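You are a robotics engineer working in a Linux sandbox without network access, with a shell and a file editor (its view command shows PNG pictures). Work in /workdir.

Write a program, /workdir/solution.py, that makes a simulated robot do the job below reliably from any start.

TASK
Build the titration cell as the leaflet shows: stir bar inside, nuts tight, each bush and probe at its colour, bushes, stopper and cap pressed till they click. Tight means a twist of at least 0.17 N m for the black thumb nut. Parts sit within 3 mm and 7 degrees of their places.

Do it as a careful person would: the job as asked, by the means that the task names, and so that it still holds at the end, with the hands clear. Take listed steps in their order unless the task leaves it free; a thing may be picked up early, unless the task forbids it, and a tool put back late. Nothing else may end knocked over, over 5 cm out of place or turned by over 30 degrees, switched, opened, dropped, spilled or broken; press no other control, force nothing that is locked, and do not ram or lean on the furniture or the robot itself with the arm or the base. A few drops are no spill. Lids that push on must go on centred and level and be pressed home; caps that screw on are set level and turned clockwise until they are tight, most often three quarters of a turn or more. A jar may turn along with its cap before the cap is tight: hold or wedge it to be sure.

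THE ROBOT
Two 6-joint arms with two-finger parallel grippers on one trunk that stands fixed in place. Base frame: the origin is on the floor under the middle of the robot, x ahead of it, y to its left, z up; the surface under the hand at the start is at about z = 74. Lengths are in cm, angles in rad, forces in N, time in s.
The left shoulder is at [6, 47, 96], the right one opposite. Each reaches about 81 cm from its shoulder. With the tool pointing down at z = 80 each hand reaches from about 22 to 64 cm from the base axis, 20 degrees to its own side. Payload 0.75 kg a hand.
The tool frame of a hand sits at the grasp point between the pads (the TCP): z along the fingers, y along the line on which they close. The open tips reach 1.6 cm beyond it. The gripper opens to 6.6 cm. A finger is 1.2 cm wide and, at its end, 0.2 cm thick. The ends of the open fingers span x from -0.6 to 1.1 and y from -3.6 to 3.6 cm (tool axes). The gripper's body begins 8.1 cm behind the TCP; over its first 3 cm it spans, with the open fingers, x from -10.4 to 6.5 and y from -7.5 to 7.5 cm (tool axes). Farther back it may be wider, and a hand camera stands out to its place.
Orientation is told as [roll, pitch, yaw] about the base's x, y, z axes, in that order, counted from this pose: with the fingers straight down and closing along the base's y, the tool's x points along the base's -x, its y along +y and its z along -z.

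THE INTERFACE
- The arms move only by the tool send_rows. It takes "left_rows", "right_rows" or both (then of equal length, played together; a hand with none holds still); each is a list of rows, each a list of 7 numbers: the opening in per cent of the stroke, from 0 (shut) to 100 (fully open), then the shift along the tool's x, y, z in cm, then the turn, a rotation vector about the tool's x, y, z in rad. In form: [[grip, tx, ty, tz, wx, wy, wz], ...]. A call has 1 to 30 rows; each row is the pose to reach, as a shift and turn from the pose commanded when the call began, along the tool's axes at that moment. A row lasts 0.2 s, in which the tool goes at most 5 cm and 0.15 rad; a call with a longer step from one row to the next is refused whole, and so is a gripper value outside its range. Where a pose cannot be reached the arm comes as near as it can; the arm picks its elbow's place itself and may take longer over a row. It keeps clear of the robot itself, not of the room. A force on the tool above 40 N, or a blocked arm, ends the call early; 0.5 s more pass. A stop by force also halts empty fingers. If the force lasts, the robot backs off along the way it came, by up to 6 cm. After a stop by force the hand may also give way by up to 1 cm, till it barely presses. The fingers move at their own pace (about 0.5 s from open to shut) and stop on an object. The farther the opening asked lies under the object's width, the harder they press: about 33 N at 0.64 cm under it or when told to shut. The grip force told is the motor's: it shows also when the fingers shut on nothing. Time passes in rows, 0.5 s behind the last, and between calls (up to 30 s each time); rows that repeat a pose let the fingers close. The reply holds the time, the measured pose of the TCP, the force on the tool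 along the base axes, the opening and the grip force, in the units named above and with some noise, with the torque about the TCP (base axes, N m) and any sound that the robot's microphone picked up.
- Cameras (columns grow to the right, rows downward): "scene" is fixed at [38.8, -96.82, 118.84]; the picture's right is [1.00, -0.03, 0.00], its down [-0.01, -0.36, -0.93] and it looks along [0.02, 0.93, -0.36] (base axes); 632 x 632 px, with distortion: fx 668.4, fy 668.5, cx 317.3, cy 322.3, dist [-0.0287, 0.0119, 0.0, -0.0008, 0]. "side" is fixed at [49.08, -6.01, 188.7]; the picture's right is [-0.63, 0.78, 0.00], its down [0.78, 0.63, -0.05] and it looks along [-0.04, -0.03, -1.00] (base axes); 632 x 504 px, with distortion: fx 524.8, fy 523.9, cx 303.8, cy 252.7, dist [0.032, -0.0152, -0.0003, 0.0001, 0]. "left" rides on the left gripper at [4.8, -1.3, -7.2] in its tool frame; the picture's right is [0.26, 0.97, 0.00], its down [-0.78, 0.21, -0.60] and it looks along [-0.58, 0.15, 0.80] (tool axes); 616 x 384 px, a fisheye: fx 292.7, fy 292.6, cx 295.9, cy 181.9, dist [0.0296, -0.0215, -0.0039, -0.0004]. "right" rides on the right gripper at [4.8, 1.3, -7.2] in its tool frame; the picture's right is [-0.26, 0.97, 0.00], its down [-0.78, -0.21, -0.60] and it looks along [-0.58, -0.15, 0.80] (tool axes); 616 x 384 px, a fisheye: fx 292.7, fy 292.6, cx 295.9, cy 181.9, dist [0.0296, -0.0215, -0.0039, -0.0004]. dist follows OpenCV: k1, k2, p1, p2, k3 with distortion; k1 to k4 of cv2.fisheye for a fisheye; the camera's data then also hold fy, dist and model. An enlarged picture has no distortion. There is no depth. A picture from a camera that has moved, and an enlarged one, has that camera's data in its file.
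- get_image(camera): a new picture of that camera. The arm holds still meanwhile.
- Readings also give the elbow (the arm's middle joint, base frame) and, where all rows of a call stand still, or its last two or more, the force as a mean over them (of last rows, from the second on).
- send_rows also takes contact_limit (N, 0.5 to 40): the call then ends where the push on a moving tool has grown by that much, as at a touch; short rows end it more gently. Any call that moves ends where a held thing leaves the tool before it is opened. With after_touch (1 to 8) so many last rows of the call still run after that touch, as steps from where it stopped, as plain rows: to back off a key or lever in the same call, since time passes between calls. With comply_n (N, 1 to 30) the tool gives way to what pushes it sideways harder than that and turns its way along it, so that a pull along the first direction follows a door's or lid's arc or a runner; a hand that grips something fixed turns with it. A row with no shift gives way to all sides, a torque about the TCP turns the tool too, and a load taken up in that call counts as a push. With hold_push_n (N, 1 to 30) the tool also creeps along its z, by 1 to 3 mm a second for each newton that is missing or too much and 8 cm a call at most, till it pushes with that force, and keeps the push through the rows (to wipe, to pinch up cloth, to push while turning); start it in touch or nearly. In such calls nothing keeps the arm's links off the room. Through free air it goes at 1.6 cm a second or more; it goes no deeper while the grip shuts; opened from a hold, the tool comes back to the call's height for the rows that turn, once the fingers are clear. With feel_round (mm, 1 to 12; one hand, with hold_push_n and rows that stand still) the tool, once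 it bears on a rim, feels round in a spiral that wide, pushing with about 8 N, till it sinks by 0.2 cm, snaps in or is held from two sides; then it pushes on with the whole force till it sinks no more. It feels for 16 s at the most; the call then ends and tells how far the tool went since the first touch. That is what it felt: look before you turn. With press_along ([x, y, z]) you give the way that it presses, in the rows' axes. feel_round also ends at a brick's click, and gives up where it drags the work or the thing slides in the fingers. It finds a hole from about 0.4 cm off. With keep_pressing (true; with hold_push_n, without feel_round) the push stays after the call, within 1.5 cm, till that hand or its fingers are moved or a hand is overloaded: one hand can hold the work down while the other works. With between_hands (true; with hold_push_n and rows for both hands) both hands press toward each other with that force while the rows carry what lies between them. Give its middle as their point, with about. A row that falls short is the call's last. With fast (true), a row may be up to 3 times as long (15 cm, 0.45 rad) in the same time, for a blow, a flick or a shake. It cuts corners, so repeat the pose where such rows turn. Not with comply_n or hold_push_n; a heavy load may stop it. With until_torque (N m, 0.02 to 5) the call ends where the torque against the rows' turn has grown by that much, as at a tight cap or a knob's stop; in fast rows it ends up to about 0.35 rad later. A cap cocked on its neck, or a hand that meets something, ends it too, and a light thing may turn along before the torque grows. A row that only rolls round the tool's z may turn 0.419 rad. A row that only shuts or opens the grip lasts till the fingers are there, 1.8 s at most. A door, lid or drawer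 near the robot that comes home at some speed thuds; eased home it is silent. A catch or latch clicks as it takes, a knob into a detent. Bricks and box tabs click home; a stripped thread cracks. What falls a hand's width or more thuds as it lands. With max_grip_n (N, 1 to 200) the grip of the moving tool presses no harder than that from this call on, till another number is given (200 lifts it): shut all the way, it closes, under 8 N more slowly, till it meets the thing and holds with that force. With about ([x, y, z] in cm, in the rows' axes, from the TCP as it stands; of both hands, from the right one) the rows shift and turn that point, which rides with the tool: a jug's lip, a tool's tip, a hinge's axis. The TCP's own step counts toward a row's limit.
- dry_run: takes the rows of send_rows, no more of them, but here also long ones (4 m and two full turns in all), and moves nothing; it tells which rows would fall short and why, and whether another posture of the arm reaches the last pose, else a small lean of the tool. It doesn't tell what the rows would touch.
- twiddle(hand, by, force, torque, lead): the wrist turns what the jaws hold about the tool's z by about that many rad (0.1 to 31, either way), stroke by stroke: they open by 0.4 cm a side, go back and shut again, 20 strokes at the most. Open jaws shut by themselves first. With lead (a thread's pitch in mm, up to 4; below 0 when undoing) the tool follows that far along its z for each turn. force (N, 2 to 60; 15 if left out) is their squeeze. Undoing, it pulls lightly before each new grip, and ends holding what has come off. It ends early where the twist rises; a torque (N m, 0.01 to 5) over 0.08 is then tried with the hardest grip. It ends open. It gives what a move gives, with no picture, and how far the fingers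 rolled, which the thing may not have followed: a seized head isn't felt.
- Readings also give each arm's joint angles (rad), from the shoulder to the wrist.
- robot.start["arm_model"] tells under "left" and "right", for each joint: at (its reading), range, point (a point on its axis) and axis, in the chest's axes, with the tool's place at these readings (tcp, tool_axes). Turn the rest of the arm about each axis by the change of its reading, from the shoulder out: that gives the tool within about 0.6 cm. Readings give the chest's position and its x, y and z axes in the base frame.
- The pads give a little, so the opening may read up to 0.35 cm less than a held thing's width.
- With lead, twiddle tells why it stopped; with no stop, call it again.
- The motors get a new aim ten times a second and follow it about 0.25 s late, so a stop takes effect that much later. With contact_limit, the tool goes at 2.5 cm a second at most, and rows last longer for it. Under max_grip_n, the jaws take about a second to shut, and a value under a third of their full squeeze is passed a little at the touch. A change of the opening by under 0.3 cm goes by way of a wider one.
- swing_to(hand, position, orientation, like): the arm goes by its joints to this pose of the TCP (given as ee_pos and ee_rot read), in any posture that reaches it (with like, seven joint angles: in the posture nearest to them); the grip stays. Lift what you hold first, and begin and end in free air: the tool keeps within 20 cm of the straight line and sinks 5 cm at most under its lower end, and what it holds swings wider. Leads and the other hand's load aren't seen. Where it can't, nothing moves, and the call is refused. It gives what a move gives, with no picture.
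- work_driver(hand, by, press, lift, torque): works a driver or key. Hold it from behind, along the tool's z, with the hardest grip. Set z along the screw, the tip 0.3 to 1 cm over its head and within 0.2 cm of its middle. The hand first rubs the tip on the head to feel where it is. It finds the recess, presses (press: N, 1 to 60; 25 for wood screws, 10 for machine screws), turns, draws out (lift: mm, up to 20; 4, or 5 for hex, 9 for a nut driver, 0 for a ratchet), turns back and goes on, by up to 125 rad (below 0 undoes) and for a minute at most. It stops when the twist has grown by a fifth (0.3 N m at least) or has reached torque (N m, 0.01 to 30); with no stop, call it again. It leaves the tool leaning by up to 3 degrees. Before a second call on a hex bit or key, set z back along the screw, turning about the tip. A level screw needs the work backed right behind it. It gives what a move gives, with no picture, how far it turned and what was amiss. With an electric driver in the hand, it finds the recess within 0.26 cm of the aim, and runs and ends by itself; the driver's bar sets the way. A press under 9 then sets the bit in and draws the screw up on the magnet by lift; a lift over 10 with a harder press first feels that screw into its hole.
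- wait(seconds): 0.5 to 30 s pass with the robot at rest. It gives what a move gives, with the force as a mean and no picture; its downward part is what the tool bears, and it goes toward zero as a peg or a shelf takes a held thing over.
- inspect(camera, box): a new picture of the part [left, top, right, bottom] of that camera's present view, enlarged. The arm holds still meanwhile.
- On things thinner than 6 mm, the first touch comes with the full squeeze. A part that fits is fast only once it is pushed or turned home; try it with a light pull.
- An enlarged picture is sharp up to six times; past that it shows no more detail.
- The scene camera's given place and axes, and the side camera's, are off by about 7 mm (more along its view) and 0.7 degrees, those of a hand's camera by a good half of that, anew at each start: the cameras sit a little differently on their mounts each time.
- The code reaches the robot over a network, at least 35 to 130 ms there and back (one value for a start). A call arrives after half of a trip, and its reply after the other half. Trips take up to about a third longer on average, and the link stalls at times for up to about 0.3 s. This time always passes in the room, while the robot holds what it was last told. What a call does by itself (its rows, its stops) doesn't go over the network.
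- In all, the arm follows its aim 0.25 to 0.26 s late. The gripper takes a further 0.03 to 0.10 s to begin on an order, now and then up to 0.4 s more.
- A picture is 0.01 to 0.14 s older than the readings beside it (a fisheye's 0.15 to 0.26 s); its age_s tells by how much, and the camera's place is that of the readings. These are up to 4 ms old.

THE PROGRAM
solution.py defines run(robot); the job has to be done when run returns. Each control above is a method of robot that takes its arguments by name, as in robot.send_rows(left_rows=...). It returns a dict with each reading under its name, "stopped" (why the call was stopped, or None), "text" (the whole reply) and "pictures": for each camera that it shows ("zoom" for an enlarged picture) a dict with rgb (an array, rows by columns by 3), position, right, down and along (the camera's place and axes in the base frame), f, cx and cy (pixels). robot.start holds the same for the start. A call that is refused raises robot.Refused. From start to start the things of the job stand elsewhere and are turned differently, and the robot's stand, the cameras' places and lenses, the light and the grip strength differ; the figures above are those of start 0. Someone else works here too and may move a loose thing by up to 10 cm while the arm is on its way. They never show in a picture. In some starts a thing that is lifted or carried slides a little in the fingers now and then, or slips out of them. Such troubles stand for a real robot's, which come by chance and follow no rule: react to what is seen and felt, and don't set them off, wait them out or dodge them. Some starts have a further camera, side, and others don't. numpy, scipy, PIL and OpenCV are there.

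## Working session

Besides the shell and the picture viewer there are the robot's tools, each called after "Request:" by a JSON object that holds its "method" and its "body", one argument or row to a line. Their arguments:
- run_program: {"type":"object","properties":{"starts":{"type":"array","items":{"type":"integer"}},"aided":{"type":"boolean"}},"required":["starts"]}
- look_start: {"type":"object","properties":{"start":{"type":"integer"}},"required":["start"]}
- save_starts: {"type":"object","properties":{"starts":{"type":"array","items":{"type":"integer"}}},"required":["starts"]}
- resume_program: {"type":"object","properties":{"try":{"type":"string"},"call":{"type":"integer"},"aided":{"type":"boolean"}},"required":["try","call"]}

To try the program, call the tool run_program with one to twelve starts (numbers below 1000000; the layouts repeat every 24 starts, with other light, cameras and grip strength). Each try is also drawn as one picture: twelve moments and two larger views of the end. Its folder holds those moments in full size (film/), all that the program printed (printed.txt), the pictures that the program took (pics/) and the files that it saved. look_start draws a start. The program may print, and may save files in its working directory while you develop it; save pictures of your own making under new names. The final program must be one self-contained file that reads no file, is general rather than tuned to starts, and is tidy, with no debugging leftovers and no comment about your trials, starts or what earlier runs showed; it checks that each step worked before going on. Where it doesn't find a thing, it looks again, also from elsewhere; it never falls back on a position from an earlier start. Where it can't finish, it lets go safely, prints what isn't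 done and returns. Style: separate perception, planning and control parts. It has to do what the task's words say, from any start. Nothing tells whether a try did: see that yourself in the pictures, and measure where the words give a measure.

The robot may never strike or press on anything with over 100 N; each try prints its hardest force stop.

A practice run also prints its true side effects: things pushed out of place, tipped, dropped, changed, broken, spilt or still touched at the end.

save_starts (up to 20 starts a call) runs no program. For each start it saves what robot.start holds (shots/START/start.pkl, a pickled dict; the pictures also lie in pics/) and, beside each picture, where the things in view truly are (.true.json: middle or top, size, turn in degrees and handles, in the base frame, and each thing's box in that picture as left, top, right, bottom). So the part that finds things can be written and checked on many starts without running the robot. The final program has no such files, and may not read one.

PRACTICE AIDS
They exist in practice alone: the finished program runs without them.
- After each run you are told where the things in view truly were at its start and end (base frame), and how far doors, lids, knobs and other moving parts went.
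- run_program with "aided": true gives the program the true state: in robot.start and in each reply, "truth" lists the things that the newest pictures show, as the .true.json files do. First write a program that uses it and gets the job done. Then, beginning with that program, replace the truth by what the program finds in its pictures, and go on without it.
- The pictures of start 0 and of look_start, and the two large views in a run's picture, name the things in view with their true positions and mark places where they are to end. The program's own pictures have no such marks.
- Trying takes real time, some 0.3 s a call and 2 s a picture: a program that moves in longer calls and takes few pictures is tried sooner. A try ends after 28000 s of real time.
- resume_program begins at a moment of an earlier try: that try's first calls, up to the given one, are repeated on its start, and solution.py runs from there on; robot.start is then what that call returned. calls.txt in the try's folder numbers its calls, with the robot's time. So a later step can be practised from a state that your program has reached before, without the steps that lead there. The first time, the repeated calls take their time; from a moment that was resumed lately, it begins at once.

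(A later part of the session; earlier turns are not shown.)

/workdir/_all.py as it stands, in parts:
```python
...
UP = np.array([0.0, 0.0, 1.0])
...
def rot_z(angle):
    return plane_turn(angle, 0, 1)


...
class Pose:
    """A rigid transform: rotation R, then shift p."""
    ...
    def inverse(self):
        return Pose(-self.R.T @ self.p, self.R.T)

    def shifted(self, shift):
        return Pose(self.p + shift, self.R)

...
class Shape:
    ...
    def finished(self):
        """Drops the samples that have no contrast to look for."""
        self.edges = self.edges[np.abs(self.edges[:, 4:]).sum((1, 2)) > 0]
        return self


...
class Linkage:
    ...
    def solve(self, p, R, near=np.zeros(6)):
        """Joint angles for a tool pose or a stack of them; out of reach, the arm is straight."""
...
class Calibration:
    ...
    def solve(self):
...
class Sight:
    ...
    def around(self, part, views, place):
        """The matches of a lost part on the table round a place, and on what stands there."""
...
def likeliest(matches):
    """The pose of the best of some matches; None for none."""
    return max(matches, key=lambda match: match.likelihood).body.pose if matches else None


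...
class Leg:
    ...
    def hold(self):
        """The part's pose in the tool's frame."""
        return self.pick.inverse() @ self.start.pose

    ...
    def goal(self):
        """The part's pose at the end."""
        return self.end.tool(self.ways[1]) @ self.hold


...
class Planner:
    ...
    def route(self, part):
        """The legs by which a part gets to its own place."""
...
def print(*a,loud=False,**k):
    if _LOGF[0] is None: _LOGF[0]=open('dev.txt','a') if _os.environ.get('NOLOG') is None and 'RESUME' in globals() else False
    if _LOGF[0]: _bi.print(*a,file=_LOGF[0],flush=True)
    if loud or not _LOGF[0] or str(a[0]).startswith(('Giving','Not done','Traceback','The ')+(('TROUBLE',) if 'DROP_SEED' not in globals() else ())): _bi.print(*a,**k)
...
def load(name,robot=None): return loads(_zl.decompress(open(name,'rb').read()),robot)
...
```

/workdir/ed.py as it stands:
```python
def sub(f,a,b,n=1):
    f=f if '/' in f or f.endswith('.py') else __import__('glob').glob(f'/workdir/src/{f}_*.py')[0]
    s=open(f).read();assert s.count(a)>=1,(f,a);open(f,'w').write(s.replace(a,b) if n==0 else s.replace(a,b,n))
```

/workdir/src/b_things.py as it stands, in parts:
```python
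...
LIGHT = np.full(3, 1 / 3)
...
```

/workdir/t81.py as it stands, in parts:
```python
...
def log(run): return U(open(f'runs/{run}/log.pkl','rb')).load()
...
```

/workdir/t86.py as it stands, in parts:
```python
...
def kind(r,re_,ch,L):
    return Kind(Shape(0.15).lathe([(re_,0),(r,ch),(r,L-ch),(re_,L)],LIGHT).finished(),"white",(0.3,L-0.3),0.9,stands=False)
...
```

```bash
cd /workdir && cat src/d_vision.py; cat t86.py; cat t70.py; cat dev.py
```

```text
# ======================================================================================
# Perception: pictures, and fitting shapes to their edges
# ======================================================================================

FISHEYE_RIM = 1.05
FAINTEST_STEP, CLEAR_STEP = 3.0, 16.0
# For each colour: the middle and half width of its hues in degrees, and its least saturation.
HUE_RANGES = {"red": (-1, 11, 0.42), "orange": (24, 13, 0.3), "yellow": (51, 13, 0.4),
              "green": (135, 25, 0.25), "blue": (222, 14, 0.42), "purple": (293, 25, 0.18)}


def lens_forward(model, dist, rays):
    """Rays in a camera's axes to distorted coordinates at unit focal length."""
    if model == "fisheye":
        across = np.hypot(rays[..., 0], rays[..., 1]) + 1e-12
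        angle = np.minimum(np.arctan2(across, rays[..., 2]), 1.35)
        bent = angle * np.polyval([*dist[::-1], 1.0], angle ** 2)
        return rays[..., :2] * (bent / across)[..., None]
    xy = rays[..., :2] / np.maximum(rays[..., 2:], 1e-3)
    if dist is None:
        return xy
    k1, k2, p1, p2, k3 = dist
    x, y = xy[..., 0], xy[..., 1]
    r2 = np.minimum(x * x + y * y, 2.0)
    gain = 1 + r2 * (k1 + r2 * (k2 + r2 * k3))
    return np.stack([x * gain + 2 * p1 * x * y + p2 * (r2 + 2 * x * x),
                     y * gain + p1 * (r2 + 2 * y * y) + 2 * p2 * x * y], -1)


class View:
    """A picture with its lens. told is the camera's pose by the robot, pose the best known.

    rig lists the bodies that ride with the camera, in its frame, and others the other arm's.
    """

    def __init__(self, picture):
        axes = np.array([picture[k] for k in ("right", "down", "along")], float).T
        self.told = Pose(picture["position"], Rotation.from_matrix(axes).as_matrix())
        self.pose = self.told
        self.focal = np.array([picture["f"], picture.get("fy", picture["f"])], float)
        self.centre = np.array([picture["cx"], picture["cy"]], float)
        self.model = picture.get("model")
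        self.dist = None if picture.get("dist") is None else np.array(picture["dist"], float)
        self.rgb = np.asarray(picture["rgb"], np.uint8)
        self.size = np.array(self.rgb.shape[1::-1])
        self.blurs, self.rig, self.others = {}, [], []

    def at(self, pose):
        view = copy.copy(self)
        view.pose = pose
        return view

    def blurred(self, sigma):
        if sigma not in self.blurs:
            self.blurs[sigma] = cv2.GaussianBlur(self.rgb, (0, 0), sigma)
        return self.blurs[sigma]

    @cached_property
    def masks(self):
        """For each colour, the pixels that have it."""
        value, low = self.rgb.max(-1), self.rgb.min(-1)
        plain = (low > 50) & (value < 245) & (low > 0.78 * value)
        grey = np.median(self.rgb[plain], axis=0) if plain.any() else np.full(3, 128.0)
        balanced = (self.blurred(0.6) / grey).astype(np.float32)
        hue, saturation, value = cv2.split(cv2.cvtColor(balanced, cv2.COLOR_RGB2HSV))
        masks = {colour: (np.abs((hue - middle + 180) % 360 - 180) < half)
                 & (saturation > least) & (value > 0.2)
                 for colour, (middle, half, least) in HUE_RANGES.items()}
        coarse = np.clip(np.where(value < 0.6, 1.0, value)[::4, ::4] * 100, 0, 255)
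        around = cv2.resize(cv2.medianBlur(coarse.astype(np.uint8), 31), tuple(self.size)) / 100
        masks["black"] = (value < 0.72 * around) & (saturation < 0.3)
        masks["white"] = (value > 1.1 * around) & (saturation < 0.15)
        return masks

    def project(self, points):
        rays = (np.asarray(points) - self.pose.p) @ self.pose.R
        return lens_forward(self.model, self.dist, rays) * self.focal + self.centre

    def rays(self, pixels):
        """Directions, in base axes, along which these pixels look."""
        bent = (np.asarray(pixels, float) - self.centre) / self.focal
        ideal = bent.copy()
        for _ in range(12):
            if self.model == "fisheye":
                angle = np.linalg.norm(ideal, axis=-1, keepdims=True) + 1e-12
                rays = np.concatenate([ideal * np.sin(angle) / angle, np.cos(angle)], -1)
            else:
                rays = np.concatenate([ideal, np.ones_like(ideal[..., :1])], -1)
            ideal = ideal + bent - lens_forward(self.model, self.dist, rays)
        return unit(rays) @ self.pose.R.T

    def on_level(self, pixels, z):
        rays = self.rays(pixels)
        return self.pose.p + rays * (z - self.pose.p[2]) / np.minimum(rays[..., 2:], -1e-3)

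    def contains(self, pixels, margin=3.0):
        inside = ((pixels > margin) & (pixels < self.size - 1 - margin)).all(-1)
        if self.model == "fisheye":
            inside &= np.linalg.norm((pixels - self.centre) / self.focal, axis=-1) < FISHEYE_RIM
        return inside

    def shows(self, points, covers):
        """Which of the points are in the picture and behind none of the covers."""
        shown = self.contains(self.project(points))
        for cover in [*(b.at(self.pose @ b.pose) for b in self.rig), *self.others, *covers]:
            if shown.any():
                shown[shown] = ~cover.hides(self.pose.p, points[shown], cover.shape.halo)
        return shown

    def scale(self, points):
        """Pixels per cm at these points."""
        return self.focal[0] / np.linalg.norm(np.asarray(points) - self.pose.p, axis=-1)

    def slopes(self, points):
        """Pixels, and how they change as the points move: n x 2 and n x 2 x 3."""
        pixels = self.project(points)
        moved = self.project(points[:, None] + 1e-4 * np.eye(3))
        return pixels, (moved - pixels[:, None]).transpose(0, 2, 1) / 1e-4

    def sample(self, pixels, sigma=0.6):
        flat = np.asarray(pixels, np.float32).reshape(-1, pixels.shape[-2], 2)
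        colours = cv2.remap(self.blurred(sigma), flat, None, cv2.INTER_LINEAR,
                            borderMode=cv2.BORDER_REPLICATE)
        return colours.reshape(*pixels.shape[:-1], 3).astype(np.float32)


class Edges:
    """The edges that a body should show in a view, and where the picture has them."""

    def __init__(self, view, body, covers, most=500):
        self.view, self.body = view, body
        point, tangent, first, second, look, crease = body.shape.edges.transpose(1, 0, 2)
        toward = unit(body.pose.inverse()(view.pose.p) - point)
        facing = (first * toward).sum(1), (second * toward).sum(1)
        is_outline = (facing[0] > 0) != (facing[1] > 0)
        is_crease = (facing[0] > 0.08) & (facing[1] > 0.08)
        contrast = np.where(is_outline[:, None], look, crease * is_crease[:, None])
        outward = np.where(is_outline[:, None], first + second, second - first)
        keep = np.flatnonzero(np.abs(contrast).sum(1) > 0)
        keep = keep[~body.hides(view.pose.p, body.pose(point[keep]), -0.03)]
        keep = keep[view.shows(body.pose(point[keep]), [c for c in covers if c.name != body.name])]
        keep = keep[::len(keep) // most + 1]
        self.local, self.contrast, self.is_outline = point[keep], contrast[keep], is_outline[keep]
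        self.pixels, slopes = view.slopes(body.pose(self.local))
        along = unit(np.einsum("nij,nj->ni", slopes, tangent[keep] @ body.pose.R.T))
        across = along[:, ::-1] * [1, -1]
        side = np.einsum("ni,nij,nj->n", across, slopes, outward[keep] @ body.pose.R.T)
        self.along, self.across = along, across * np.sign(side)[:, None]
        self.found = self.pixels.copy()
        self.weight, self.offset = np.zeros((2, len(keep)))

    def __len__(self):
        return len(self.local)

    def steps(self, colour_steps):
        """How strongly colour steps (outside to inside) agree with the expected contrast."""
        contrast = self.contrast.reshape(len(self), *[1] * (colour_steps.ndim - 2), 3)
        either = np.linalg.norm(colour_steps, axis=-1) * 0.5
        return np.where(contrast[..., 0] == EITHER[0], either, (colour_steps * contrast).sum(-1))

    def search(self, reach):
        """Looks for each edge up to reach pixels to either side of where it should be."""
        if not len(self):
            return self
        pitch = 0.5 if reach < 6 else 1.0
        half = int(reach / pitch) + 3
        offsets = np.arange(-half, half + 1) * pitch
        line = self.pixels[:, None] + self.across[:, None] * offsets[:, None]
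        sigma = 0.6 if reach < 6 else 1.0
        colours = sum(self.view.sample(line + s * self.along[:, None], sigma)
                      for s in (-1.2, 0.0, 1.2)) / 3
        span = round(1 / pitch)
        strength = self.steps(colours[:, :-2 * span] - colours[:, 2 * span:])
        offsets = offsets[span:-span]
        inner = strength[:, 1:-1]
        peak = (inner >= strength[:, :-2]) & (inner > strength[:, 2:]) & (inner > FAINTEST_STEP)
        merit = peak * np.sqrt(np.clip(inner, 0, 90)) * np.exp(-(offsets[1:-1] / reach) ** 2)
        rows, best = np.arange(len(self)), merit.argmax(1)
        a, b, c = (strength[rows, best + k] for k in range(3))
        fraction = np.clip(0.5 * (a - c) / np.minimum(a - 2 * b + c, -1e-6), -0.5, 0.5)
        self.offset = offsets[best + 1] + fraction * pitch
        self.found = self.pixels + self.across * self.offset[:, None]
        self.weight = (merit[rows, best] > 0) * np.clip(b / CLEAR_STEP, 0.0, 1.0)
        return self

    def hits(self):
        """Which of the edges the picture shows just where they should be."""
        tolerance = 0.9 + 0.035 * self.view.scale(self.body.middle)
        self.search(tolerance + 1.0)
        return (self.weight > 0) & (np.abs(self.offset) < tolerance)

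    def spill(self, colour):
        """The share of the outline, all sides counting alike, beyond which a colour goes on."""
        across = self.across[self.is_outline]
        if len(across) < 8:
            return 0.3
        beyond = self.pixels[self.is_outline] + across * (1.0 + 0.08 * self.view.scale(self.body.middle))
        columns, rows = np.clip(beyond.round().astype(int), 0, self.view.size - 1).T
        return np.average(self.view.masks[colour][rows, columns],
                          weights=1 / np.exp(4 * across @ across.T).sum(1))

    def score(self, pixels, sigma):
        """How well the edges match at other pixels (n x trials x 2), for each trial."""
        def step(direction):
            reach = direction[:, None] * 1.3 * sigma
            return self.steps(self.view.sample(pixels - reach, sigma)
                              - self.view.sample(pixels + reach, sigma))

        across, along = step(self.across), np.abs(step(self.along))
        match = (across - along * (across > 0)) / (np.abs(across) + along + 0.3 * CLEAR_STEP)
        return (match * self.view.contains(pixels)).sum(0)


class Unknown:
    """The pose of a view or body, to be estimated under a Gaussian prior along the base axes."""

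    def __init__(self, holder, deviations, prior=None):
        self.holder, self.prior = holder, prior or holder.pose
        self.root = np.diag(1 / np.array(deviations, float))
        self.covariance = np.diag(deviations) ** 2

    @property
    def pose(self):
        return self.holder.pose


def spread(shift, turn):
    return [*np.broadcast_to(shift, 3), *np.broadcast_to(turn, 3)]


def fit(views, bodies, covers, unknowns, reach, ties=()):
    """Moves the unknowns till the bodies' edges lie on those in the pictures.

    covers are the things that may hide them; reach is the first search range in cm.
    A tie (a, b, expected, deviations) holds unknown b near a pose expected in the frame of a.
    """
    count = 6 * len(unknowns)
    for stage in (1.0, 0.5, 0.2, 0.0, 0.0):
        found = []
        for view, body in itertools.product(views, bodies):
            edges = Edges(view, body, covers)
            if len(edges):
                scale = np.median(view.scale(body.pose(edges.local)))
                pixels = float(np.clip(stage * reach * scale, 2.0 + 0.02 * scale, 40.0))
                found.append((edges.search(pixels), pixels, 0.7 + 0.008 * scale))
        for _ in range(3):
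            normal, pull = np.zeros((count, count)), np.zeros(count)

            def add(rows, misses):
                normal[:] += rows.T @ rows
                pull[:] += rows.T @ misses

            for k, unknown in enumerate(unknowns):
                rows = np.zeros((6, count))
                rows[:, 6 * k:6 * k + 6] = unknown.root
                add(rows, unknown.root @ unknown.pose.twist_to(unknown.prior))
            for tie in ties:
                add(*tie_rows(tie, unknowns))
            for edges, pixels, noise in found:
                add(*edge_rows(edges, unknowns, max(0.5 * noise, 0.2 * pixels), noise))
            step = np.linalg.solve(normal, pull)
            for k, unknown in enumerate(unknowns):
                unknown.holder.pose = unknown.pose.nudged(step[6 * k:6 * k + 6])
    covariance = np.linalg.inv(normal)
    for k, unknown in enumerate(unknowns):
        unknown.covariance = covariance[6 * k:6 * k + 6, 6 * k:6 * k + 6]


def edge_rows(edges, unknowns, softness, noise):
    points = edges.body.pose(edges.local)
    pixels, slopes = edges.view.slopes(points)
    miss = ((edges.found - pixels) * edges.across).sum(1)
    gradient = np.einsum("ni,nij->nj", edges.across, slopes)
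    rows = np.zeros((len(edges), 6 * len(unknowns)))
    for k, unknown in enumerate(unknowns):
        sign = (unknown.holder is edges.body) - (unknown.holder is edges.view)
        if sign:
            rows[:, 6 * k:6 * k + 6] = sign * np.c_[gradient,
                                                    np.cross(points - unknown.pose.p, gradient)]
    root = np.sqrt(edges.weight / (1 + (miss / softness) ** 2)) / max(noise, 2 * softness)
    return rows * root[:, None], miss * root


def tie_rows(tie, unknowns):
    a, b, expected, deviations = tie
    root = np.diag(1 / np.array(deviations, float))
    rows = np.zeros((6, 6 * len(unknowns)))
    i, j = 6 * unknowns.index(a), 6 * unknowns.index(b)
    rows[:, i:i + 6], rows[:, j:j + 6] = -root @ lever(b.pose.p - a.pose.p), root
    return rows, root @ b.pose.twist_to(a.pose @ expected)


def support(views, bodies, covers, least=12):
    """The share of the expected edges that the pictures show; 0 if too few are in view."""
    hits = np.concatenate([Edges(view, body, covers).hits()
                           for view, body in itertools.product(views, bodies)])
    return float(hits.mean()) if len(hits) >= least else 0.0


def in_sight(view, bodies, covers, least=40):
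    """Whether a view should show enough of some bodies' edges to be located by them."""
    return sum(len(Edges(view, body, covers)) for body in bodies) >= least


def best_move(views, bodies, covers, twists, about, grain):
    """Of many small moves of the bodies, the one after which their edges match best.

    The twists turn about a point and lie about grain cm apart at the bodies.
    Returns that twist and the mean score of the edges.
    """
    turns = Rotation.from_rotvec(twists[:, 3:]).as_matrix()
    total, count = np.zeros(len(twists)), 0
    for view, body in itertools.product(views, bodies):
        edges = Edges(view, body, covers, 120)
        if len(edges):
            sigma = float(np.clip(round(grain * view.scale(body.middle) / 1.5), 1, 6))
            moved = np.einsum("tij,nj->nti", turns, body.pose(edges.local) - about)
            total += edges.score(view.project(moved + about + twists[:, :3]), sigma)
            count += len(edges)
    merit = total * (1 - 0.1 * (twists ** 2).sum(1) / ((twists ** 2).sum(1).max() + 1e-9))
    best = int(np.argmax(merit))
    return twists[best], total[best] / max(count, 40)


def sweep(views, body, covers, ways, size, about):
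    """Moves a body along three twists, its far end by up to size, to where its edges match best."""
    reach = np.linalg.norm(body.pose(body.shape.hull.corners) - about, axis=1).max()
    twists = grid(*[span(size, size / 5)] * 3) @ ways * spread(1.0, 1 / max(reach, 2.5))
    twist, _ = best_move(views, [body], covers, twists, about, size / 5)
    body.pose = body.pose.turned(rot_exp(twist[3:]), about).shifted(twist[:3])


def aim_camera(view, bodies, covers, angle):
    """Turns a view's pose, by up to an angle, to where the bodies' edges match best."""
    distance = np.linalg.norm(bodies[0].middle - view.pose.p)
    for size in (angle, angle / 4):
        turns = grid(span(size, size / 8), span(size, size / 8), span(size, size / 4)) @ view.pose.R.T
        twist, _ = best_move([view], bodies, covers, np.c_[0 * turns, turns], view.pose.p,
                             distance * size / 8)
        view.pose = view.pose.nudged(-twist)
from t85 import *
D=load('barspots.bin')
def kind(r,re_,ch,L):
    return Kind(Shape(0.15).lathe([(re_,0),(r,ch),(r,L-ch),(re_,L)],LIGHT).finished(),"white",(0.3,L-0.3),0.9,stands=False)
for dims in eval(sys.argv[1]):
    K=kind(*dims);S=[];ims=[]
    for run,n,view,c,yaw in D:
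        p=Part('bar',K,None,ORIGIN);rest=K.rests['lying'];p.pose=Pose([c[0],c[1],74],rot_z(np.radians(yaw)))@rest.shifted(-rest(K.mark)*[1,1,0])
        m=Match(p,[p.pose],[view],0.1,[]);S.append(m.share)
        if len(sys.argv)>2 and m.views: ims.append((m.share,draw(m.views[0],[m.body],k=1,flip=True)))
    print(dims,np.percentile(S,[0,3,10,25,50,75,90]).round(2),flush=True)
if ims:
    ims.sort(key=lambda x:x[0]);ims=ims[:12];sheet([i for _,i in ims],'v/a.png',4,0.55,[round(s,2) for s,_ in ims])
# whole survey benchmark
from t58 import *
GLOBAL['quiet']=True
files=[f for f in sorted(glob.glob('runs/0[23]*/explore.bin')) if re.search(sys.argv[2],f)][int(sys.argv[1])::2]
for f in files:
    job=load(f);T=truth_of(int(re.search(r'start(\d+)',f)[1])%24);t0=time.time();GLOBAL['matches']=[]
    c=job.world.cell.pose;job.world.__init__();job.world.cell.pose=c
    job.sight.survey([placed(v) for v in job.views]);out=[];worst=(9,)
    for part,ms in GLOBAL['matches']:
        n='nut' if 'nut' in part.name else part.name;d=lambda b:min(flat_distance(b.middle,t) for t in T[n])
        if part.pose is None or d(part)>1.3: out.append((n,part.pose and part.middle[:2].round(),part.pose and round(d(part),1)))
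        t=max([m.likelihood for m in ms if d(m.body)<1.3],default=0);fa=max([m.likelihood for m in ms if d(m.body)>2],default=0)
        if n!='cap': worst=min(worst,(round(t-fa,2),n,round(t,2)))
    N=job.world.steps[2];out+=['SAME']*(all(n.pose for n in N) and flat_distance(N[0].middle,N[1].middle)<2)
    b=[b for b in job.world.fixtures if b.name=='block']
    print(f[5:-12],round(time.time()-t0),'WRONG %s'%out if out else 'ok','%.2f %s %.2f'%worst,(b[0].pose.p-job.world.cell.pose.p)[:2].round() if b else 'NO BLOCK',flush=True)
import glob,json,pickle,sys,os
from PIL import Image
ns={}
_src=''.join(open(f).read()+'\n\n' for f in sorted(glob.glob('/workdir/src/*.py')))
open(f'/workdir/_all{os.getpid()}.tmp','w').write(_src+open('/workdir/hook.py').read());os.replace(f'/workdir/_all{os.getpid()}.tmp','/workdir/_all.py')
from _all import *
import _all
np.set_printoptions(precision=2,suppress=True,linewidth=220)
def pic(f):
    p=json.load(open(f.replace('.png','.json')));p['rgb']=np.array(Image.open(f).convert('RGB'));return p
def lv(f): return View(pic(f))
def draw(view,bodies,covers=(),k=2,slack=0.02,flip=False):
    im=cv2.resize(view.rgb.astype(np.uint8),None,fx=k,fy=k,interpolation=cv2.INTER_CUBIC)
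    for b in bodies:
        e=Edges(view,b,covers)
        if not len(e): continue
        for p,w in zip(e.pixels,e.hits()):
            c=(0,255,0) if w else (255,0,255)
            q=(p+0.5)*k-0.5
            cv2.circle(im,(int(round(q[0]*16)),int(round(q[1]*16))),14,c,-1,cv2.LINE_AA,4)
    return im[::-1,::-1].copy() if flip else im
def sheet(ims,out,cols=2,scale=1.0,labels=None):
    W=max(i.shape[1] for i in ims);H=max(i.shape[0] for i in ims);rows=(len(ims)+cols-1)//cols
    M=np.zeros((H*rows,W*cols,3),np.uint8)
    for k,im in enumerate(ims):
        M[k//cols*H:k//cols*H+im.shape[0],k%cols*W:k%cols*W+im.shape[1]]=im
        if labels: cv2.putText(M,str(labels[k]),(k%cols*W+5,k//cols*H+int(18/scale)),0,0.55/scale,(255,255,0),max(1,int(1.5/scale)))
    if scale!=1: M=cv2.resize(M,None,fx=scale,fy=scale,interpolation=cv2.INTER_AREA)
    Image.fromarray(M).save(out)
```

```bash
cd /workdir && export OMP_NUM_THREADS=1 && cp -r src bak/src_c13a && python3 - <<'E'
from ed import sub
sub('b','[(0.25, 0), (0.44, 0.28), (0.44, 3.02), (0.25, 3.3)], LIGHT).finished(),\n           "white", (0.3, 3.0), 0.9,','[(0.34, 0), (0.485, 0.3), (0.485, 3.0), (0.34, 3.3)], LIGHT).finished(),\n           "white", (0.3, 3.0), 0.9,')
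E
diff bak/src_c12a/b_things.py src/b_things.py; ls runs/0[23]*/explore.bin | wc -l; (timeout 560 python3 t70.py 0 '03[25]_' > /tmp/b0.txt 2>&1 & timeout 560 python3 t70.py 1 '03[25]_' > /tmp/b1.txt 2>&1; wait); cat /tmp/b0.txt /tmp/b1.txt
```

```text
151c151
< BAR = Kind(Shape(0.15).lathe([(0.25, 0), (0.44, 0.28), (0.44, 3.02), (0.25, 3.3)], LIGHT).finished(),
---
> BAR = Kind(Shape(0.15).lathe([(0.34, 0), (0.485, 0.3), (0.485, 3.0), (0.34, 3.3)], LIGHT).finished(),
81
032_start30 8 ok 0.44 orange bush 1.09 [-15. -17.]
032_start33 7 ok -0.00 orange bush 0.98 [-15. -17.]
032_start36 8 ok 0.36 orange bush 1.02 [-15. -17.]
032_start38 9 ok 0.39 orange bush 1.05 [-15. -17.]
032_start41 8 ok 0.49 orange bush 1.04 [-15. -17.]
032_start46 9 ok 0.50 orange probe 0.79 [-15. -17.]
035_start28 8 ok 0.45 orange bush 1.04 [-15. -17.]
035_start32 7 ok 0.37 orange bush 0.97 [-15. -17.]
035_start39 8 ok 0.30 orange bush 0.96 [-15. -17.]
035_start44 7 ok 0.25 orange bush 1.03 [-15. -17.]
035_start47 8 ok 0.11 orange bush 1.01 [-15. -17.]
032_start31 8 ok 0.34 orange bush 0.96 [-15. -17.]
032_start35 8 ok 0.59 nut 0.88 [-15. -17.]
032_start37 8 ok 0.41 green probe 1.13 [-15. -17.]
032_start40 8 ok 0.40 yellow probe 1.04 [-15. -17.]
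032_start42 9 ok 0.39 orange bush 1.05 [-15. -17.]
035_start26 8 ok 0.58 stir bar 0.99 [-15. -17.]
035_start29 7 ok 0.34 orange bush 0.92 [-15. -17.]
035_start34 8 ok 0.25 orange bush 1.05 [-15. -17.]
035_start43 8 ok 0.39 orange bush 1.04 [-15. -17.]
035_start45 8 ok 0.48 orange bush 1.05 [-15. -17.]
```

```bash
cd /workdir && cat lg.py; python3 lg.py 035_start29 | head -80
```

```text
import sys,re
"""compact view of a dev log: python3 lg.py RUN [from-part]"""
for run in sys.argv[1:]:
    out=[];print('##',run)
    for l in open(f'/workdir/runs/{run}/dev.txt'):
        l=l.strip().replace('np.float64','')
        if l.startswith(('enter','grip','settle')): continue
        m=re.match(r'(spot|gauge)#(\d+) .*?(\[[\d. ]*\]|[\d.]+)$',l)
        if m:
            v=min(map(float,m[3].strip('[]').split()));out.append(f'{m[1][0]}{m[2]}:{v:.2f}' if v<0.7 else '');continue
        m=re.match(r'HEARD (\d+) (.*?) (send_rows|swing_to|wait|inspect|get_image) \[.(\w+)',l)
        if m: out.append(f'{m[2]}@{m[1]}' if m[2]!='snap' else 'S');continue
        m=re.match(r'leg (.*?) \[(.*)\]',l)
        if m: out.append('| '+''.join(x[0] for x in m[1].split())+' '+'+'.join(a[0].upper()+b for a,b in re.findall(r"\('(\w+)', (\d+)",m[2])));continue
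        m=re.match(r'at \[(.*)\] (\w+) (\S+)',l)
        if m:
            v=list(map(float,m[1].split()));out.append('' if m[2]=='True' and m[3]=='0' and abs(v[2])<0.1 else f'at z{v[2]:.2f} {m[2][0]}{m[3]}');continue
        m=re.match(r'\[(\d+)\] t=(\d+)',l)
        if m: out.append(f'[{m[1]}]');continue
        out.append(re.sub(r'\s+',' ',l)[:330])
    print(" ".join(x for x in out if x).replace("REFUSED swing_to it found no way there; nothing moved","R!").replace("TROUBLE","!!").replace("(the readings are from after the stop); the commanded pose is now the measured one","").replace("the force on the tool passed its limit at","F"))
## 035_start29
cell 0.85 [57.53 0.48 74. ] match blue probe 1.04@63.4,-25.9,79.8 match yellow probe 1.08@57.8,-25.8,79.4 match green probe 1.13@61.2,-21.4,79.4 0.45@46.4,-35.6,79.4 match red probe 1.08@59.9,-30.3,79.6 match orange probe 0.84@65.6,-30.4,81.3 match lid 0.82@67.7,24.7,75.5 match left thumb nut 0.90@38.0,13.3,74.7 0.89@40.0,23.9,74.7 match right thumb nut 0.90@38.0,13.3,74.7 0.89@40.0,23.9,74.7 match blue bush 1.07@47.4,26.7,75.1 match orange bush 0.92@42.2,-1.1,75.1 0.58@37.6,-17.5,75.1 match green bush 0.93@49.9,-36.1,75.1 match red bush 1.02@50.4,-13.2,75.1 match yellow bush 1.06@55.0,19.2,75.1 match cap 0.92@37.4,-18.2,74.6 0.60@42.4,-0.4,74.7 match stopper 0.91@45.9,-5.4,75.5 match stir bar 1.04@48.2,21.6,74.4 [57] | sb L20+L42 s1:0.56 !! the stir bar is not where it was finding stir bar [48.22 21.57] match stir bar 1.04@48.1,21.4,74.4 | sb L20+L42 s2:0.55 !! the stir bar is not where it was finding stir bar [48.08 21.4 ] match stir bar 0.92@48.1,21.4,74.4 | sb L20+L42 s3:0.56 !! the stir bar is not where it was finding stir bar [48.08 21.39] match stir bar 0.83@48.1,21.4,74.4 | sb L20+L42 s4:0.55 !! the stir bar is not where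 it was finding stir bar [48.08 21.38] match stir bar 0.71@48.1,21.4,74.4 | sb L20+L42 s5:0.55 !! the stir bar is not where it was finding stir bar [48.06 21.4 ] match stir bar 0.63@48.1,21.4,74.4 finding stir bar [46. 22.71] match stir bar 0.57@48.1,21.4,74.4 finding stir bar [61. 22.71] match stir bar 0.53@61.6,9.6,74.4 0.44@48.0,21.4,74.4 finding stir bar [43. -2.29] match stir bar 0.37@52.4,-8.5,77.8 finding stir bar [ 46. -26.29] finding stir bar [ 63. -26.29] | sb L48+R48 s6:0.67 R! R! R! R! R! R! R! R! R! R! R! R! R! R! R! R! R! R! R! R! R! R! R! R! R! R! R! R! R! R! R! R! R! R! R! R! R! R! R! R! R! R! R! R! R! !! the left arm finds no way R! R! R! R! R! R! R! R! R! R! R! R! R! R! R! R! R! R! R! R! R! R! R! R! R! R! R! R! R! R! R! R! R! R! R! R! R! R! R! R! R! R! R! R! R! R! R! R! !! the left arm finds no way R! R! R! R! R! R! R! R! R! R! R! R! R! R! R! R! R! R! R! R! R! R! R! R! R! R! R! R! R! R! R! R! R! R! R! R! R! R! R! R! R! R! R! R! R! R! R! R! !! the left arm finds no way R! R! R! R! R! R! R! R! R! R! R! R! R! R! R! R! R! R! R! R! R! R! R! R! R! R! R! R! R! R! R! R! R! R! R! R! R! R! R! R! R! R! R! R! R! R! R! R! !! the left arm finds no way R! R! R! R! R! R! R! R! R! R! R! R! R! R! R! R! R! R! R! R! R! R! R! R! R! R! R! R! R! R! R! R! R! R! R! R! R! R! R! R! R! R! R! R! R! R! R! R! !! the left arm finds no way FAILED stir bar the left arm finds no way [([48.5, 20.7, 103.4], 1)] | l L48 DROP lid k 1 @ 243 from [67. 25. 81.] w 0.0 to [([68.0, 24.1, 75.5], 0)] !! dropped finding lid [67.73 24.83] match lid 1.03@67.6,24.9,75.5 | l L48 [283] | ltn L42 at z0.67 T0 [306] | rtn R42 DROP right thumb nut k 1 @ 321 from [38. 13. 80.] w 0.0 to [([59.4, 7.8, 86.3], 0), ([38.1, 12.8, 74.7], 0)] !! dropped finding right thumb nut [37.84 13.17] match right thumb nut 0.94@37.9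,13.2,74.7 0.54@38.0,13.1,74.8 0.42@37.8,13.7,75.2 | rtn R42 at z0.63 T0 [374] | ob L42 S [400] | bb L54 DROP blue bush k 1 @ 411 from [47. 27. 81.] w 0.01 to [([47.5, 26.1, 75.1], 0)] !! dropped finding blue bush [47.14 26.6 ] match blue bush 1.06@47.1,26.7,75.1 0.73@47.3,26.5,75.1 0.54@47.1,26.7,75.0 | bb L54 R! S [451] | gb R48 S [477] | yb L48 S [504] | rb R35 DROP red bush k 3 @ 518 from [55. -1. 93.] w 0.0 to [([55.4, -2.2, 85.6], 30)] !! dropped finding red bush [55.36 -1. ] match red bush 0.50@54.9,-1.7,86.1 0.35@55.6,-1.7,86.2 finding red bush [43. -2.29] match red bush 0.61@54.8,-1.8,86.1 finding red bush [61. 22.71] finding red bush [46. 22.71] finding red bush [ 63. -26.29] finding red bush [ 46. -26.29] | rb R48+R20+L20 s32:0.29 !! the red bush is not where it was finding red bush [54.75 -1.79] finding red bush [43. -2.29] match red bush 0.48@54.8,-1.8,86.1 finding red bush [61. 22.71] finding red bush [ 63. -26.29] finding red bush [46. 22.71] finding red bush [ 46. -26.29] | rb R48+R20+R20 s33:0.26 !! the red bush is not where it was finding red bush [54.83 -1.83] finding red bush [43. -2.29] match red bush 0.37@54.7,-1.8,86.1 finding red bush [61. 22.71] finding red bush [ 63. -26.29] finding red bush [ 46. -26.29] finding red bush [46. 22.71] !! the red bush is nowhere to be seen finding red bush [54.83 -1.83] finding red bush [43. -2.29] finding red bush [61. 22.71] finding red bush [ 63. -26.29] finding red bush [ 46. -26.29] finding red bush [46. 22.71] !! the red bush is nowhere to be seen FAILED red bush the red bush is nowhere to be seen [([55.4, -2.2, 85.6], 30)] | s L48 S [809] Traceback (most recent call last): File "solution.py", line 2630, in run try: main(job) ~~~~^^^^^ File "solution.py", line 2705, in main for part in job.planner.in_order(step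): ~~~~~~~~~~~~~~~~~~~~^^^^^^ File "solution.py", line 1767, in in_order return sorted(parts, key=lambda part: -flat_distance(part.home.p, shoulder)) File "solution.py", line 1767, in <lambda> return sorted(parts, key=lambda part: -flat_distance(part.home.p, shoulder)) ^^^^^^^^^ File "solution.py", line 534, in home return self.host.pose @ self.seat ~~~~~~~~~~~~~~~^~~~~~~~~~~ TypeError: unsupported operand type(s) for @: 'NoneType' and 'Pose' end 809 t=1379 02:57:41
```

```bash
cd /workdir && export OMP_NUM_THREADS=1 && cat t81.py && cat > t87.py <<'E'
import pickle,sys,numpy as np
np.set_printoptions(precision=2,suppress=True,linewidth=220)
L=pickle.load(open(f'runs/{sys.argv[1]}/log.pkl','rb'))
a,b=int(sys.argv[2]),int(sys.argv[3]);k=0
for e in L:
    if a<=e['n']<=b:
        if 'refused' in e: k+=1; continue
        if k: print('   refused x',k);k=0
        r=e['r'];kw=e['kw']
        side='left' if ('left_rows' in kw or kw.get('hand')=='left') else 'right' if ('right_rows' in kw or kw.get('hand')=='right') else None
        if side: print(e['n'],e['name'],side,e['where'][-4:-1],np.array(r[side+'_ee_pos']),np.delete(r[side+'_joint angles'],2),r[side+'_gripper_width'],r.get('stopped') or '')
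        else: print(e['n'],e['name'],e['where'][-4:-1])
E
grep -n "REFUSED" runs/035_start29/dev.txt | head -2; python3 t87.py 035_start29 200 236
```

```text
import pickle,sys,numpy as np
from dev import *
np.set_printoptions(precision=3,suppress=True,linewidth=200)
import solution as S, __main__
class U(pickle.Unpickler):
    def find_class(s,m,n):
        try: return super().find_class(m,n)
        except Exception: return getattr(S,n)
def log(run): return U(open(f'runs/{run}/log.pkl','rb')).load()
if __name__=='__main__':
  L=log(sys.argv[1])
  for e in L:
    if 'refused' in e or e['n'] not in map(int,sys.argv[2:]): continue
    print(e['n'],e['name'],{k:np.round(v,3).tolist() if k!='hand' and k!='camera' else v for k,v in e['kw'].items()});print(e['r']['text'])
55:REFUSED swing_to it found no way there; nothing moved
56:REFUSED swing_to it found no way there; nothing moved
200 swing_to right ['travel', 'cross', 'swing'] [ 28.1  -42.26 103.47] [ 0.24 -0.49  2.12 -0.04  1.44 -0.12] 6.63 
201 send_rows right ['cross', 'track', 'send'] [ 27.89 -42.21 103.47] [ 0.24 -0.49  2.12 -0.02  1.44 -0.12] 6.63 
   refused x 24
202 wait ['install', 'persist', 'take_stock']
203 swing_to right ['travel', 'cross', 'swing'] [ 40.72 -16.95  99.18] [ 0.69 -0.06  2.15  0.34  0.14 -0.45] 6.63 
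204 send_rows right ['cross', 'track', 'send'] [ 40.78 -16.87  99.23] [ 0.69 -0.06  2.15  0.34  0.13 -0.45] 6.63 
   refused x 24
205 swing_to right ['travel', 'cross', 'swing'] [ 28.05 -42.24 103.47] [ 0.24 -0.48  2.12 -0.03  1.44 -0.13] 6.63 
206 send_rows right ['cross', 'track', 'send'] [ 28.13 -42.28 103.45] [ 0.24 -0.49  2.12 -0.03  1.43 -0.12] 6.63 
   refused x 24
207 wait ['install', 'persist', 'take_stock']
208 swing_to right ['travel', 'cross', 'swing'] [ 40.77 -16.92  99.22] [ 0.69 -0.06  2.15  0.34  0.14 -0.46] 6.63 
209 send_rows right ['cross', 'track', 'send'] [ 40.81 -16.89  99.24] [ 0.69 -0.06  2.15  0.35  0.13 -0.47] 6.63 
   refused x 24
210 swing_to right ['travel', 'cross', 'swing'] [ 28.07 -42.32 103.51] [ 0.23 -0.49  2.12 -0.03  1.44 -0.13] 6.63 
211 send_rows right ['cross', 'track', 'send'] [ 28.07 -42.35 103.47] [ 0.23 -0.49  2.12 -0.03  1.44 -0.12] 6.63 
   refused x 24
212 wait ['install', 'persist', 'take_stock']
213 swing_to right ['travel', 'cross', 'swing'] [ 40.72 -16.93  99.2 ] [ 0.69 -0.06  2.15  0.33  0.14 -0.45] 6.63 
214 send_rows right ['cross', 'track', 'send'] [ 40.71 -16.94  99.17] [ 0.69 -0.06  2.15  0.33  0.14 -0.45] 6.63 
   refused x 24
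215 swing_to right ['travel', 'cross', 'swing'] [ 28.05 -42.34 103.49] [ 0.23 -0.49  2.12 -0.03  1.44 -0.12] 6.63 
216 send_rows right ['cross', 'track', 'send'] [ 28.06 -42.25 103.46] [ 0.23 -0.49  2.12 -0.03  1.44 -0.12] 6.63 
   refused x 24
217 wait ['install', 'persist', 'take_stock']
218 swing_to right ['travel', 'cross', 'swing'] [ 40.67 -17.02  99.08] [ 0.69 -0.06  2.16  0.31  0.14 -0.43] 6.63 
219 send_rows right ['cross', 'track', 'send'] [ 40.86 -16.86  99.34] [ 0.7  -0.06  2.15  0.31  0.14 -0.42] 6.63 
   refused x 24
220 swing_to right ['travel', 'cross', 'swing'] [ 28.04 -42.23 103.49] [ 0.24 -0.49  2.12 -0.04  1.44 -0.12] 6.63 
221 send_rows right ['cross', 'track', 'send'] [ 27.92 -42.2  103.52] [ 0.24 -0.49  2.12 -0.02  1.44 -0.13] 6.63 
   refused x 24
222 wait ['install', 'persist', 'take_stock']
223 get_image ['<module>', 'run', 'main']
224 swing_to right ['travel', 'cross', 'swing'] [ 40.79 -16.98  99.18] [ 0.69 -0.06  2.15  0.36  0.14 -0.48] 6.63 
225 send_rows right ['cross', 'track', 'send'] [ 40.79 -16.94  99.17] [ 0.69 -0.06  2.15  0.33  0.13 -0.45] 6.63 
226 send_rows left ['glide', 'track', 'send'] [47.66 20.02 79.88] [ 0.47  0.53  2.1  -0.68 -0.43  0.35] 0.8 
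227 send_rows left ['glide', 'track', 'send'] [47.77 20.41 76.37] [ 0.48  0.64  2.1  -0.48 -0.5   0.18] 0.8 
228 send_rows left ['release', 'press', 'send'] [47.76 20.41 76.35] [ 0.48  0.64  2.1  -0.48 -0.5   0.18] 0.8 
229 send_rows left ['release', 'open_to', 'send'] [47.59 20.28 76.39] [ 0.48  0.63  2.1  -0.49 -0.5   0.18] 1.73 
230 send_rows left ['glide', 'track', 'send'] [47.47 20.33 79.62] [ 0.48  0.53  2.12 -0.58 -0.42  0.29] 1.69 
231 send_rows left ['cross', 'track', 'send'] [47.31 20.39 79.95] [ 0.48  0.52  2.13 -0.6  -0.41  0.3 ] 1.69 
232 swing_to left ['travel', 'cross', 'swing'] [41.74 15.95 99.93] [ 0.71 -0.04  2.14  0.14  0.06 -0.24] 1.69 
233 send_rows left ['cross', 'track', 'send'] [ 41.78  15.79 100.15] [ 0.71 -0.04  2.13  0.21  0.07 -0.31] 1.69 
234 swing_to left ['travel', 'cross', 'swing'] [67.46 22.85 82.84] [ 0.55  0.97  1.01 -0.95  0.8   1.41] 1.69 
235 send_rows left ['cross', 'track', 'send'] [67.31 22.88 80.53] [ 0.55  1.01  1.02 -0.98  0.78  1.46] 1.69 
236 send_rows left ['approach', 'open_to', 'send'] [67.24 22.83 80.24] [ 0.55  1.01  1.02 -0.98  0.77  1.46] 3.61 
```

```bash
cd /workdir && export OMP_NUM_THREADS=1 && python3 t87.py 035_start29 186 200; grep -c REFUSED runs/035_start34/dev.txt; python3 lg.py 035_start34 | tail -c 2500
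```

```text
186 swing_to left ['travel', 'cross', 'swing'] [47.52 20.26 80.31] [ 0.48  0.51  2.12 -0.59 -0.4   0.3 ] 6.63 
187 send_rows left ['cross', 'track', 'send'] [47.12 20.45 79.66] [ 0.48  0.52  2.13 -0.58 -0.42  0.29] 6.63 
188 send_rows left ['approach', 'open_to', 'send'] [47.17 20.51 79.66] [ 0.48  0.52  2.13 -0.57 -0.42  0.29] 1.95 
189 inspect ['approach', 'spot', 'zoom']
190 send_rows left ['glide', 'track', 'send'] [47.5  20.2  76.35] [ 0.47  0.64  2.09 -0.59 -0.5   0.24] 1.95 
191 send_rows left ['grasp', 'shut', 'send'] [47.54 20.16 76.38] [ 0.47  0.64  2.09 -0.59 -0.5   0.24] 0.81 
192 send_rows left ['glide', 'track', 'send'] [47.33 20.23 79.61] [ 0.47  0.53  2.11 -0.7  -0.43  0.36] 0.81 
193 send_rows left ['cross', 'track', 'send'] [47.23 20.15 86.22] [ 0.47  0.34  2.11 -1.15 -0.3   0.83] 0.8 
   refused x 3
194 send_rows left ['cross', 'track', 'send'] [47.17 20.19 88.89] [ 0.47  0.27  2.09 -1.46 -0.27  1.16] 0.8 
   refused x 3
195 send_rows left ['cross', 'track', 'send'] [47.08 20.19 91.34] [ 0.47  0.21  2.06 -1.81 -0.28  1.52] 0.8 
   refused x 3
196 send_rows left ['cross', 'track', 'send'] [47.05 20.34 93.57] [ 0.47  0.16  2.04 -2.1  -0.31  1.82] 0.8 
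   refused x 3
197 send_rows left ['cross', 'track', 'send'] [47.03 20.46 95.89] [ 0.47  0.11  2.   -2.31 -0.36  2.04] 0.8 
   refused x 3
198 send_rows left ['cross', 'track', 'send'] [47.   20.67 99.36] [ 0.47  0.06  1.94 -2.53 -0.45  2.28] 0.8 
   refused x 3
199 send_rows left ['cross', 'track', 'send'] [ 46.93  20.76 103.22] [ 0.47  0.01  1.85 -2.67 -0.57  2.43] 0.8 
   refused x 3
200 swing_to right ['travel', 'cross', 'swing'] [ 28.1  -42.26 103.47] [ 0.24 -0.49  2.12 -0.04  1.44 -0.12] 6.63 
182
nding stopper [ 36.89 -37.57] finding stopper [ 53.89 -37.57] finding stopper [36.89 11.43] finding stopper [51.89 11.43] !! there is no way to bring the stopper to its place finding stopper [ 33.14 -20.2 ] finding stopper [ 33.89 -13.57] match stopper 0.37@33.1,-20.2,75.5 finding stopper [ 36.89 -37.57] finding stopper [ 53.89 -37.57] finding stopper [36.89 11.43] finding stopper [51.89 11.43] !! the stopper is nowhere to be seen finding stopper [ 33.14 -20.2 ] match stopper 0.36@33.0,-20.1,75.5 finding stopper [ 33.89 -13.57] match stopper 0.38@33.1,-20.2,75.5 finding stopper [ 36.89 -37.57] finding stopper [ 53.89 -37.57] finding stopper [36.89 11.43] finding stopper [51.89 11.43] !! the stopper is nowhere to be seen FAILED stopper the stopper is nowhere to be seen [([32.3, -19.8, 75.5], 180)] | op R28 DROP orange probe k 1 @ 766 from [ 57. -41. 90.] w 0.0 to [([56.0, -41.0, 81.3], 0)] !! dropped finding orange probe [ 56.75 -41.46] match orange probe 0.91@56.6,-41.5,81.3 | op R28 [803] | bp R28 [837] | gp R28 DROP green probe k 4 @ 851 from [46. -9. 96.] w 0.0 to [([45.2, -8.1, 84.8], 0)] !! dropped finding green probe [46.31 -8.97] [868] | yp R28 DROP yellow probe k 1 @ 879 from [ 57. -33. 91.] w 0.0 to [([56.1, -32.0, 79.4], 0)] !! dropped finding yellow probe [ 56.95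 -32.58] match yellow probe 1.00@56.7,-32.6,79.4 | yp R28 [924] | rp R28 [951] | c R28 thud@962 DROP cap k 2 @ 963 from [ 31. -45. 97.] w 0.0 to [([28.5, -48.0, 74.6], 180)] !! dropped finding cap [ 31.41 -44.54] match cap 1.04@29.0,-48.2,74.6 0.86@29.0,-48.2,74.7 0.59@28.8,-48.1,75.1 | c R54+R42 R! R! R! R! R! R! R! R! R! R! R! R! R! R! R! R! R! | c R42 R! R! R! R! R! R! R! R! R! R! R! R! R! R! R! R! R! R! !! the right arm finds no way R! R! R! R! R! R! R! R! R! R! R! R! R! R! R! R! R! R! !! the right arm finds no way R! R! R! R! R! R! R! R! R! R! R! R! R! R! R! R! R! R! !! the right arm finds no way R! R! R! R! R! R! R! R! R! R! R! R! R! R! R! R! R! R! !! the right arm finds no way R! R! R! R! R! R! R! R! R! R! R! R! R! R! R! R! R! R! !! the right arm finds no way R! R! R! R! R! R! R! R! R! R! R! R! R! R! R! R! R! R! !! the right arm finds no way R! R! R! R! R! R! R! R! R! R! R! R! R! R! R! R! R! R! !! the right arm finds no way R! R! R! R! R! R! R! R! R! R! R! R! R! R! R! R! R! R! !! the right arm finds no way R! R! R! R! R! R! R! R! R! R! R! R! R! R! R! R! R! R! !! the right arm finds no way FAILED cap the right arm finds no way [([54.5, -36.0, 105.4], 116)] end 1069 t=1788 02:57:11
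```

```bash
cd /workdir && export OMP_NUM_THREADS=1 && ls runs/035_start29/find_0[12]*.bin runs/035_start34/find_09*.bin; python3 t87.py 035_start34 975 1010; cat > t88.py <<'E'
from dev import *
job=load(sys.argv[1]);part,place=job.sought
m=job.sight.around(part,job.views,np.array(eval(sys.argv[2])+[74.]));
rest=part.kind.rests[sys.argv[3]]
part.pose=likeliest(m) if m else None
print(part.pose and part.middle)
if part.pose is None:
    x,y=eval(sys.argv[2]);part.pose=Pose([x,y,74],rot_z(np.radians(float(sys.argv[4]))))@rest.shifted(-rest(part.kind.mark)*[1,1,0])
for l in job.planner.route(part):
    k=l.arm.linkage;a=l.pick;b=l.goal@l.hold.inverse()
    print(l.arm.side,l.cost,'pick',k.solve(a.p,a.R),'goal',b.p,k.solve(b.p+UP*3.5,b.R))
E
grep -h stir runs/035_start29/printed.txt | head -3; python3 - <<'E'
import json,glob
import pickle
L=pickle.load(open('/workdir/runs/035_start29/log.pkl','rb'))
for e in L:
    t=e.get('r',{}).get('truth')
    if t and e['n']==189: print([x for x in t if 'stir' in x['name']])
E
```

```text
runs/035_start29/find_0104.bin
runs/035_start29/find_0120.bin
runs/035_start29/find_0136.bin
runs/035_start29/find_0145.bin
runs/035_start29/find_0154.bin
runs/035_start29/find_0165.bin
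runs/035_start29/find_0174.bin
runs/035_start29/find_0183.bin
runs/035_start29/find_0255.bin
runs/035_start34/find_0976.bin
975 send_rows right ['cross', 'track', 'send'] [ 21.85 -41.49  92.09] [ 0.68 -0.65  2.64 -0.33  1.07  1.26] 6.59 
976 get_image ['find', 'look_from', 'take']
977 send_rows right ['cross', 'track', 'send'] [ 21.71 -41.57  99.93] [ 0.68 -0.75  2.42 -0.29  1.38  1.15] 6.59 
978 swing_to right ['travel', 'cross', 'swing'] [ 29.63 -47.22  99.46] [ 0.6  -0.14  2.23  2.4  -1.63 -0.85] 6.59 
979 send_rows right ['cross', 'track', 'send'] [ 29.49 -47.    78.96] [ 0.6   0.48  2.36  2.29 -1.1  -0.31] 6.59 
980 send_rows right ['approach', 'open_to', 'send'] [ 29.59 -46.96  78.93] [ 0.6   0.48  2.36  2.29 -1.09 -0.31] 4.0 
981 inspect ['approach', 'spot', 'zoom']
982 send_rows right ['glide', 'track', 'send'] [ 29.45 -47.21  75.38] [ 0.6   0.61  2.36  2.22 -1.01 -0.22] 4.0 
983 send_rows right ['settle', 'track', 'send'] [ 29.26 -47.27  75.37] [ 0.6   0.61  2.36  2.23 -1.01 -0.23] 4.0 
984 send_rows right ['grasp', 'shut', 'send'] [ 29.26 -47.28  75.37] [ 0.6   0.61  2.36  2.23 -1.01 -0.23] 2.08 
985 send_rows right ['glide', 'track', 'send'] [ 29.04 -47.49  78.86] [ 0.6   0.48  2.39  2.27 -1.08 -0.31] 2.08 
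986 send_rows right ['cross', 'track', 'send'] [ 29.27 -47.57  93.61] [ 0.6  -0.03  2.35  2.39 -1.46 -0.72] 2.08 
   refused x 2
987 swing_to right ['swing', '<genexpr>', 'swing'] [ 48.33 -33.89  95.87] [ 0.58  0.06  2.18  1.71 -0.67 -0.68] 2.08 
   refused x 1
988 send_rows right ['cross', 'track', 'send'] [ 48.37 -34.01  96.54] [ 0.58  0.05  2.17  1.74 -0.68 -0.71] 2.08 
   refused x 3
989 send_rows right ['cross', 'track', 'send'] [ 48.37 -34.16 100.15] [ 0.58 -0.02  2.11  1.88 -0.71 -0.9 ] 2.08 
   refused x 3
990 send_rows right ['cross', 'track', 'send'] [ 48.41 -34.33 104.23] [ 0.58 -0.08  2.04  2.   -0.77 -1.08] 2.08 
   refused x 3
991 swing_to left ['travel', 'cross', 'swing'] [ 28.83  42.31 102.8 ] [ 0.27 -0.45  2.12 -0.08  1.42 -0.07] 6.61 
992 send_rows left ['cross', 'track', 'send'] [ 29.02  42.23 102.95] [ 0.27 -0.44  2.11 -0.07  1.42 -0.08] 6.61 
   refused x 2
993 swing_to right ['swing', '<genexpr>', 'swing'] [ 52.66 -22.19 105.02] [ 0.56  0.06  1.95  1.45 -0.2  -0.96] 2.08 
   refused x 3
994 swing_to right ['swing', '<genexpr>', 'swing'] [ 48.91 -15.61 100.13] [ 0.56  0.14  1.9   0.99  0.24 -0.81] 2.08 
995 swing_to right ['swing', '<genexpr>', 'swing'] [ 42.95 -16.77  92.36] [ 0.54  0.24  1.84  0.56  0.69 -0.71] 2.08 
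996 swing_to right ['swing', '<genexpr>', 'swing'] [ 36.99 -36.71  88.97] [ 0.52  0.41  1.74 -0.33  1.58 -0.49] 2.08 
997 send_rows right ['cross', 'track', 'send'] [ 36.95 -36.92  79.17] [ 0.51  0.62  1.79 -0.34  1.34 -0.42] 2.08 
998 send_rows right ['glide', 'track', 'send'] [ 37.15 -36.77  75.88] [ 0.51  0.7   1.77 -0.34  1.27 -0.39] 2.08 
999 send_rows right ['release', 'press', 'send'] [ 37.14 -36.77  75.89] [ 0.52  0.7   1.77 -0.34  1.27 -0.39] 2.08 
1000 send_rows right ['release', 'open_to', 'send'] [ 37.13 -36.81  75.89] [ 0.51  0.7   1.77 -0.34  1.27 -0.4 ] 2.94 
1001 send_rows right ['glide', 'track', 'send'] [ 36.94 -36.94  79.48] [ 0.51  0.61  1.78 -0.34  1.35 -0.42] 2.97 
1002 swing_to left ['travel', 'cross', 'swing'] [35.1   8.68 99.24] [ 0.91  0.01  2.06  0.2   0.18 -0.32] 6.61 
1003 send_rows left ['cross', 'track', 'send'] [35.06  8.72 99.02] [ 0.91  0.01  2.07  0.21  0.17 -0.34] 6.61 
1004 send_rows right ['cross', 'track', 'send'] [ 36.86 -36.93  82.8 ] [ 0.51  0.53  1.78 -0.33  1.43 -0.45] 2.97 
1005 swing_to right ['travel', 'cross', 'swing'] [ 36.32 -38.36  82.3 ] [-0.1   0.17  2.52 -1.73 -0.64  0.66] 2.97 
1006 send_rows right ['cross', 'track', 'send'] [ 36.69 -38.43  79.05] [-0.1   0.31  2.52 -1.54 -0.62  0.43] 2.97 
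1007 send_rows right ['approach', 'open_to', 'send'] [ 36.64 -38.43  79.  ] [-0.1   0.31  2.51 -1.54 -0.63  0.43] 3.95 
1008 inspect ['approach', 'spot', 'zoom']
1009 send_rows right ['glide', 'track', 'send'] [ 36.59 -37.96  75.68] [-0.09  0.45  2.49 -1.37 -0.64  0.23] 3.95 
1010 send_rows right ['settle', 'track', 'send'] [ 36.39 -37.9   75.58] [-0.09  0.46  2.49 -1.38 -0.64  0.23] 3.95 
FAILED stir bar the left arm finds no way [([48.5, 20.7, 103.4], 1)]
[{'name': 'long stir bar', 'centre': [48.4, 20.8, 74.5], 'size': [3.4, 0.9, 0.9], 'yaw': -42.0, 'tilt': 0, 'foot_top_z': [74.0, 74.9]}]
```

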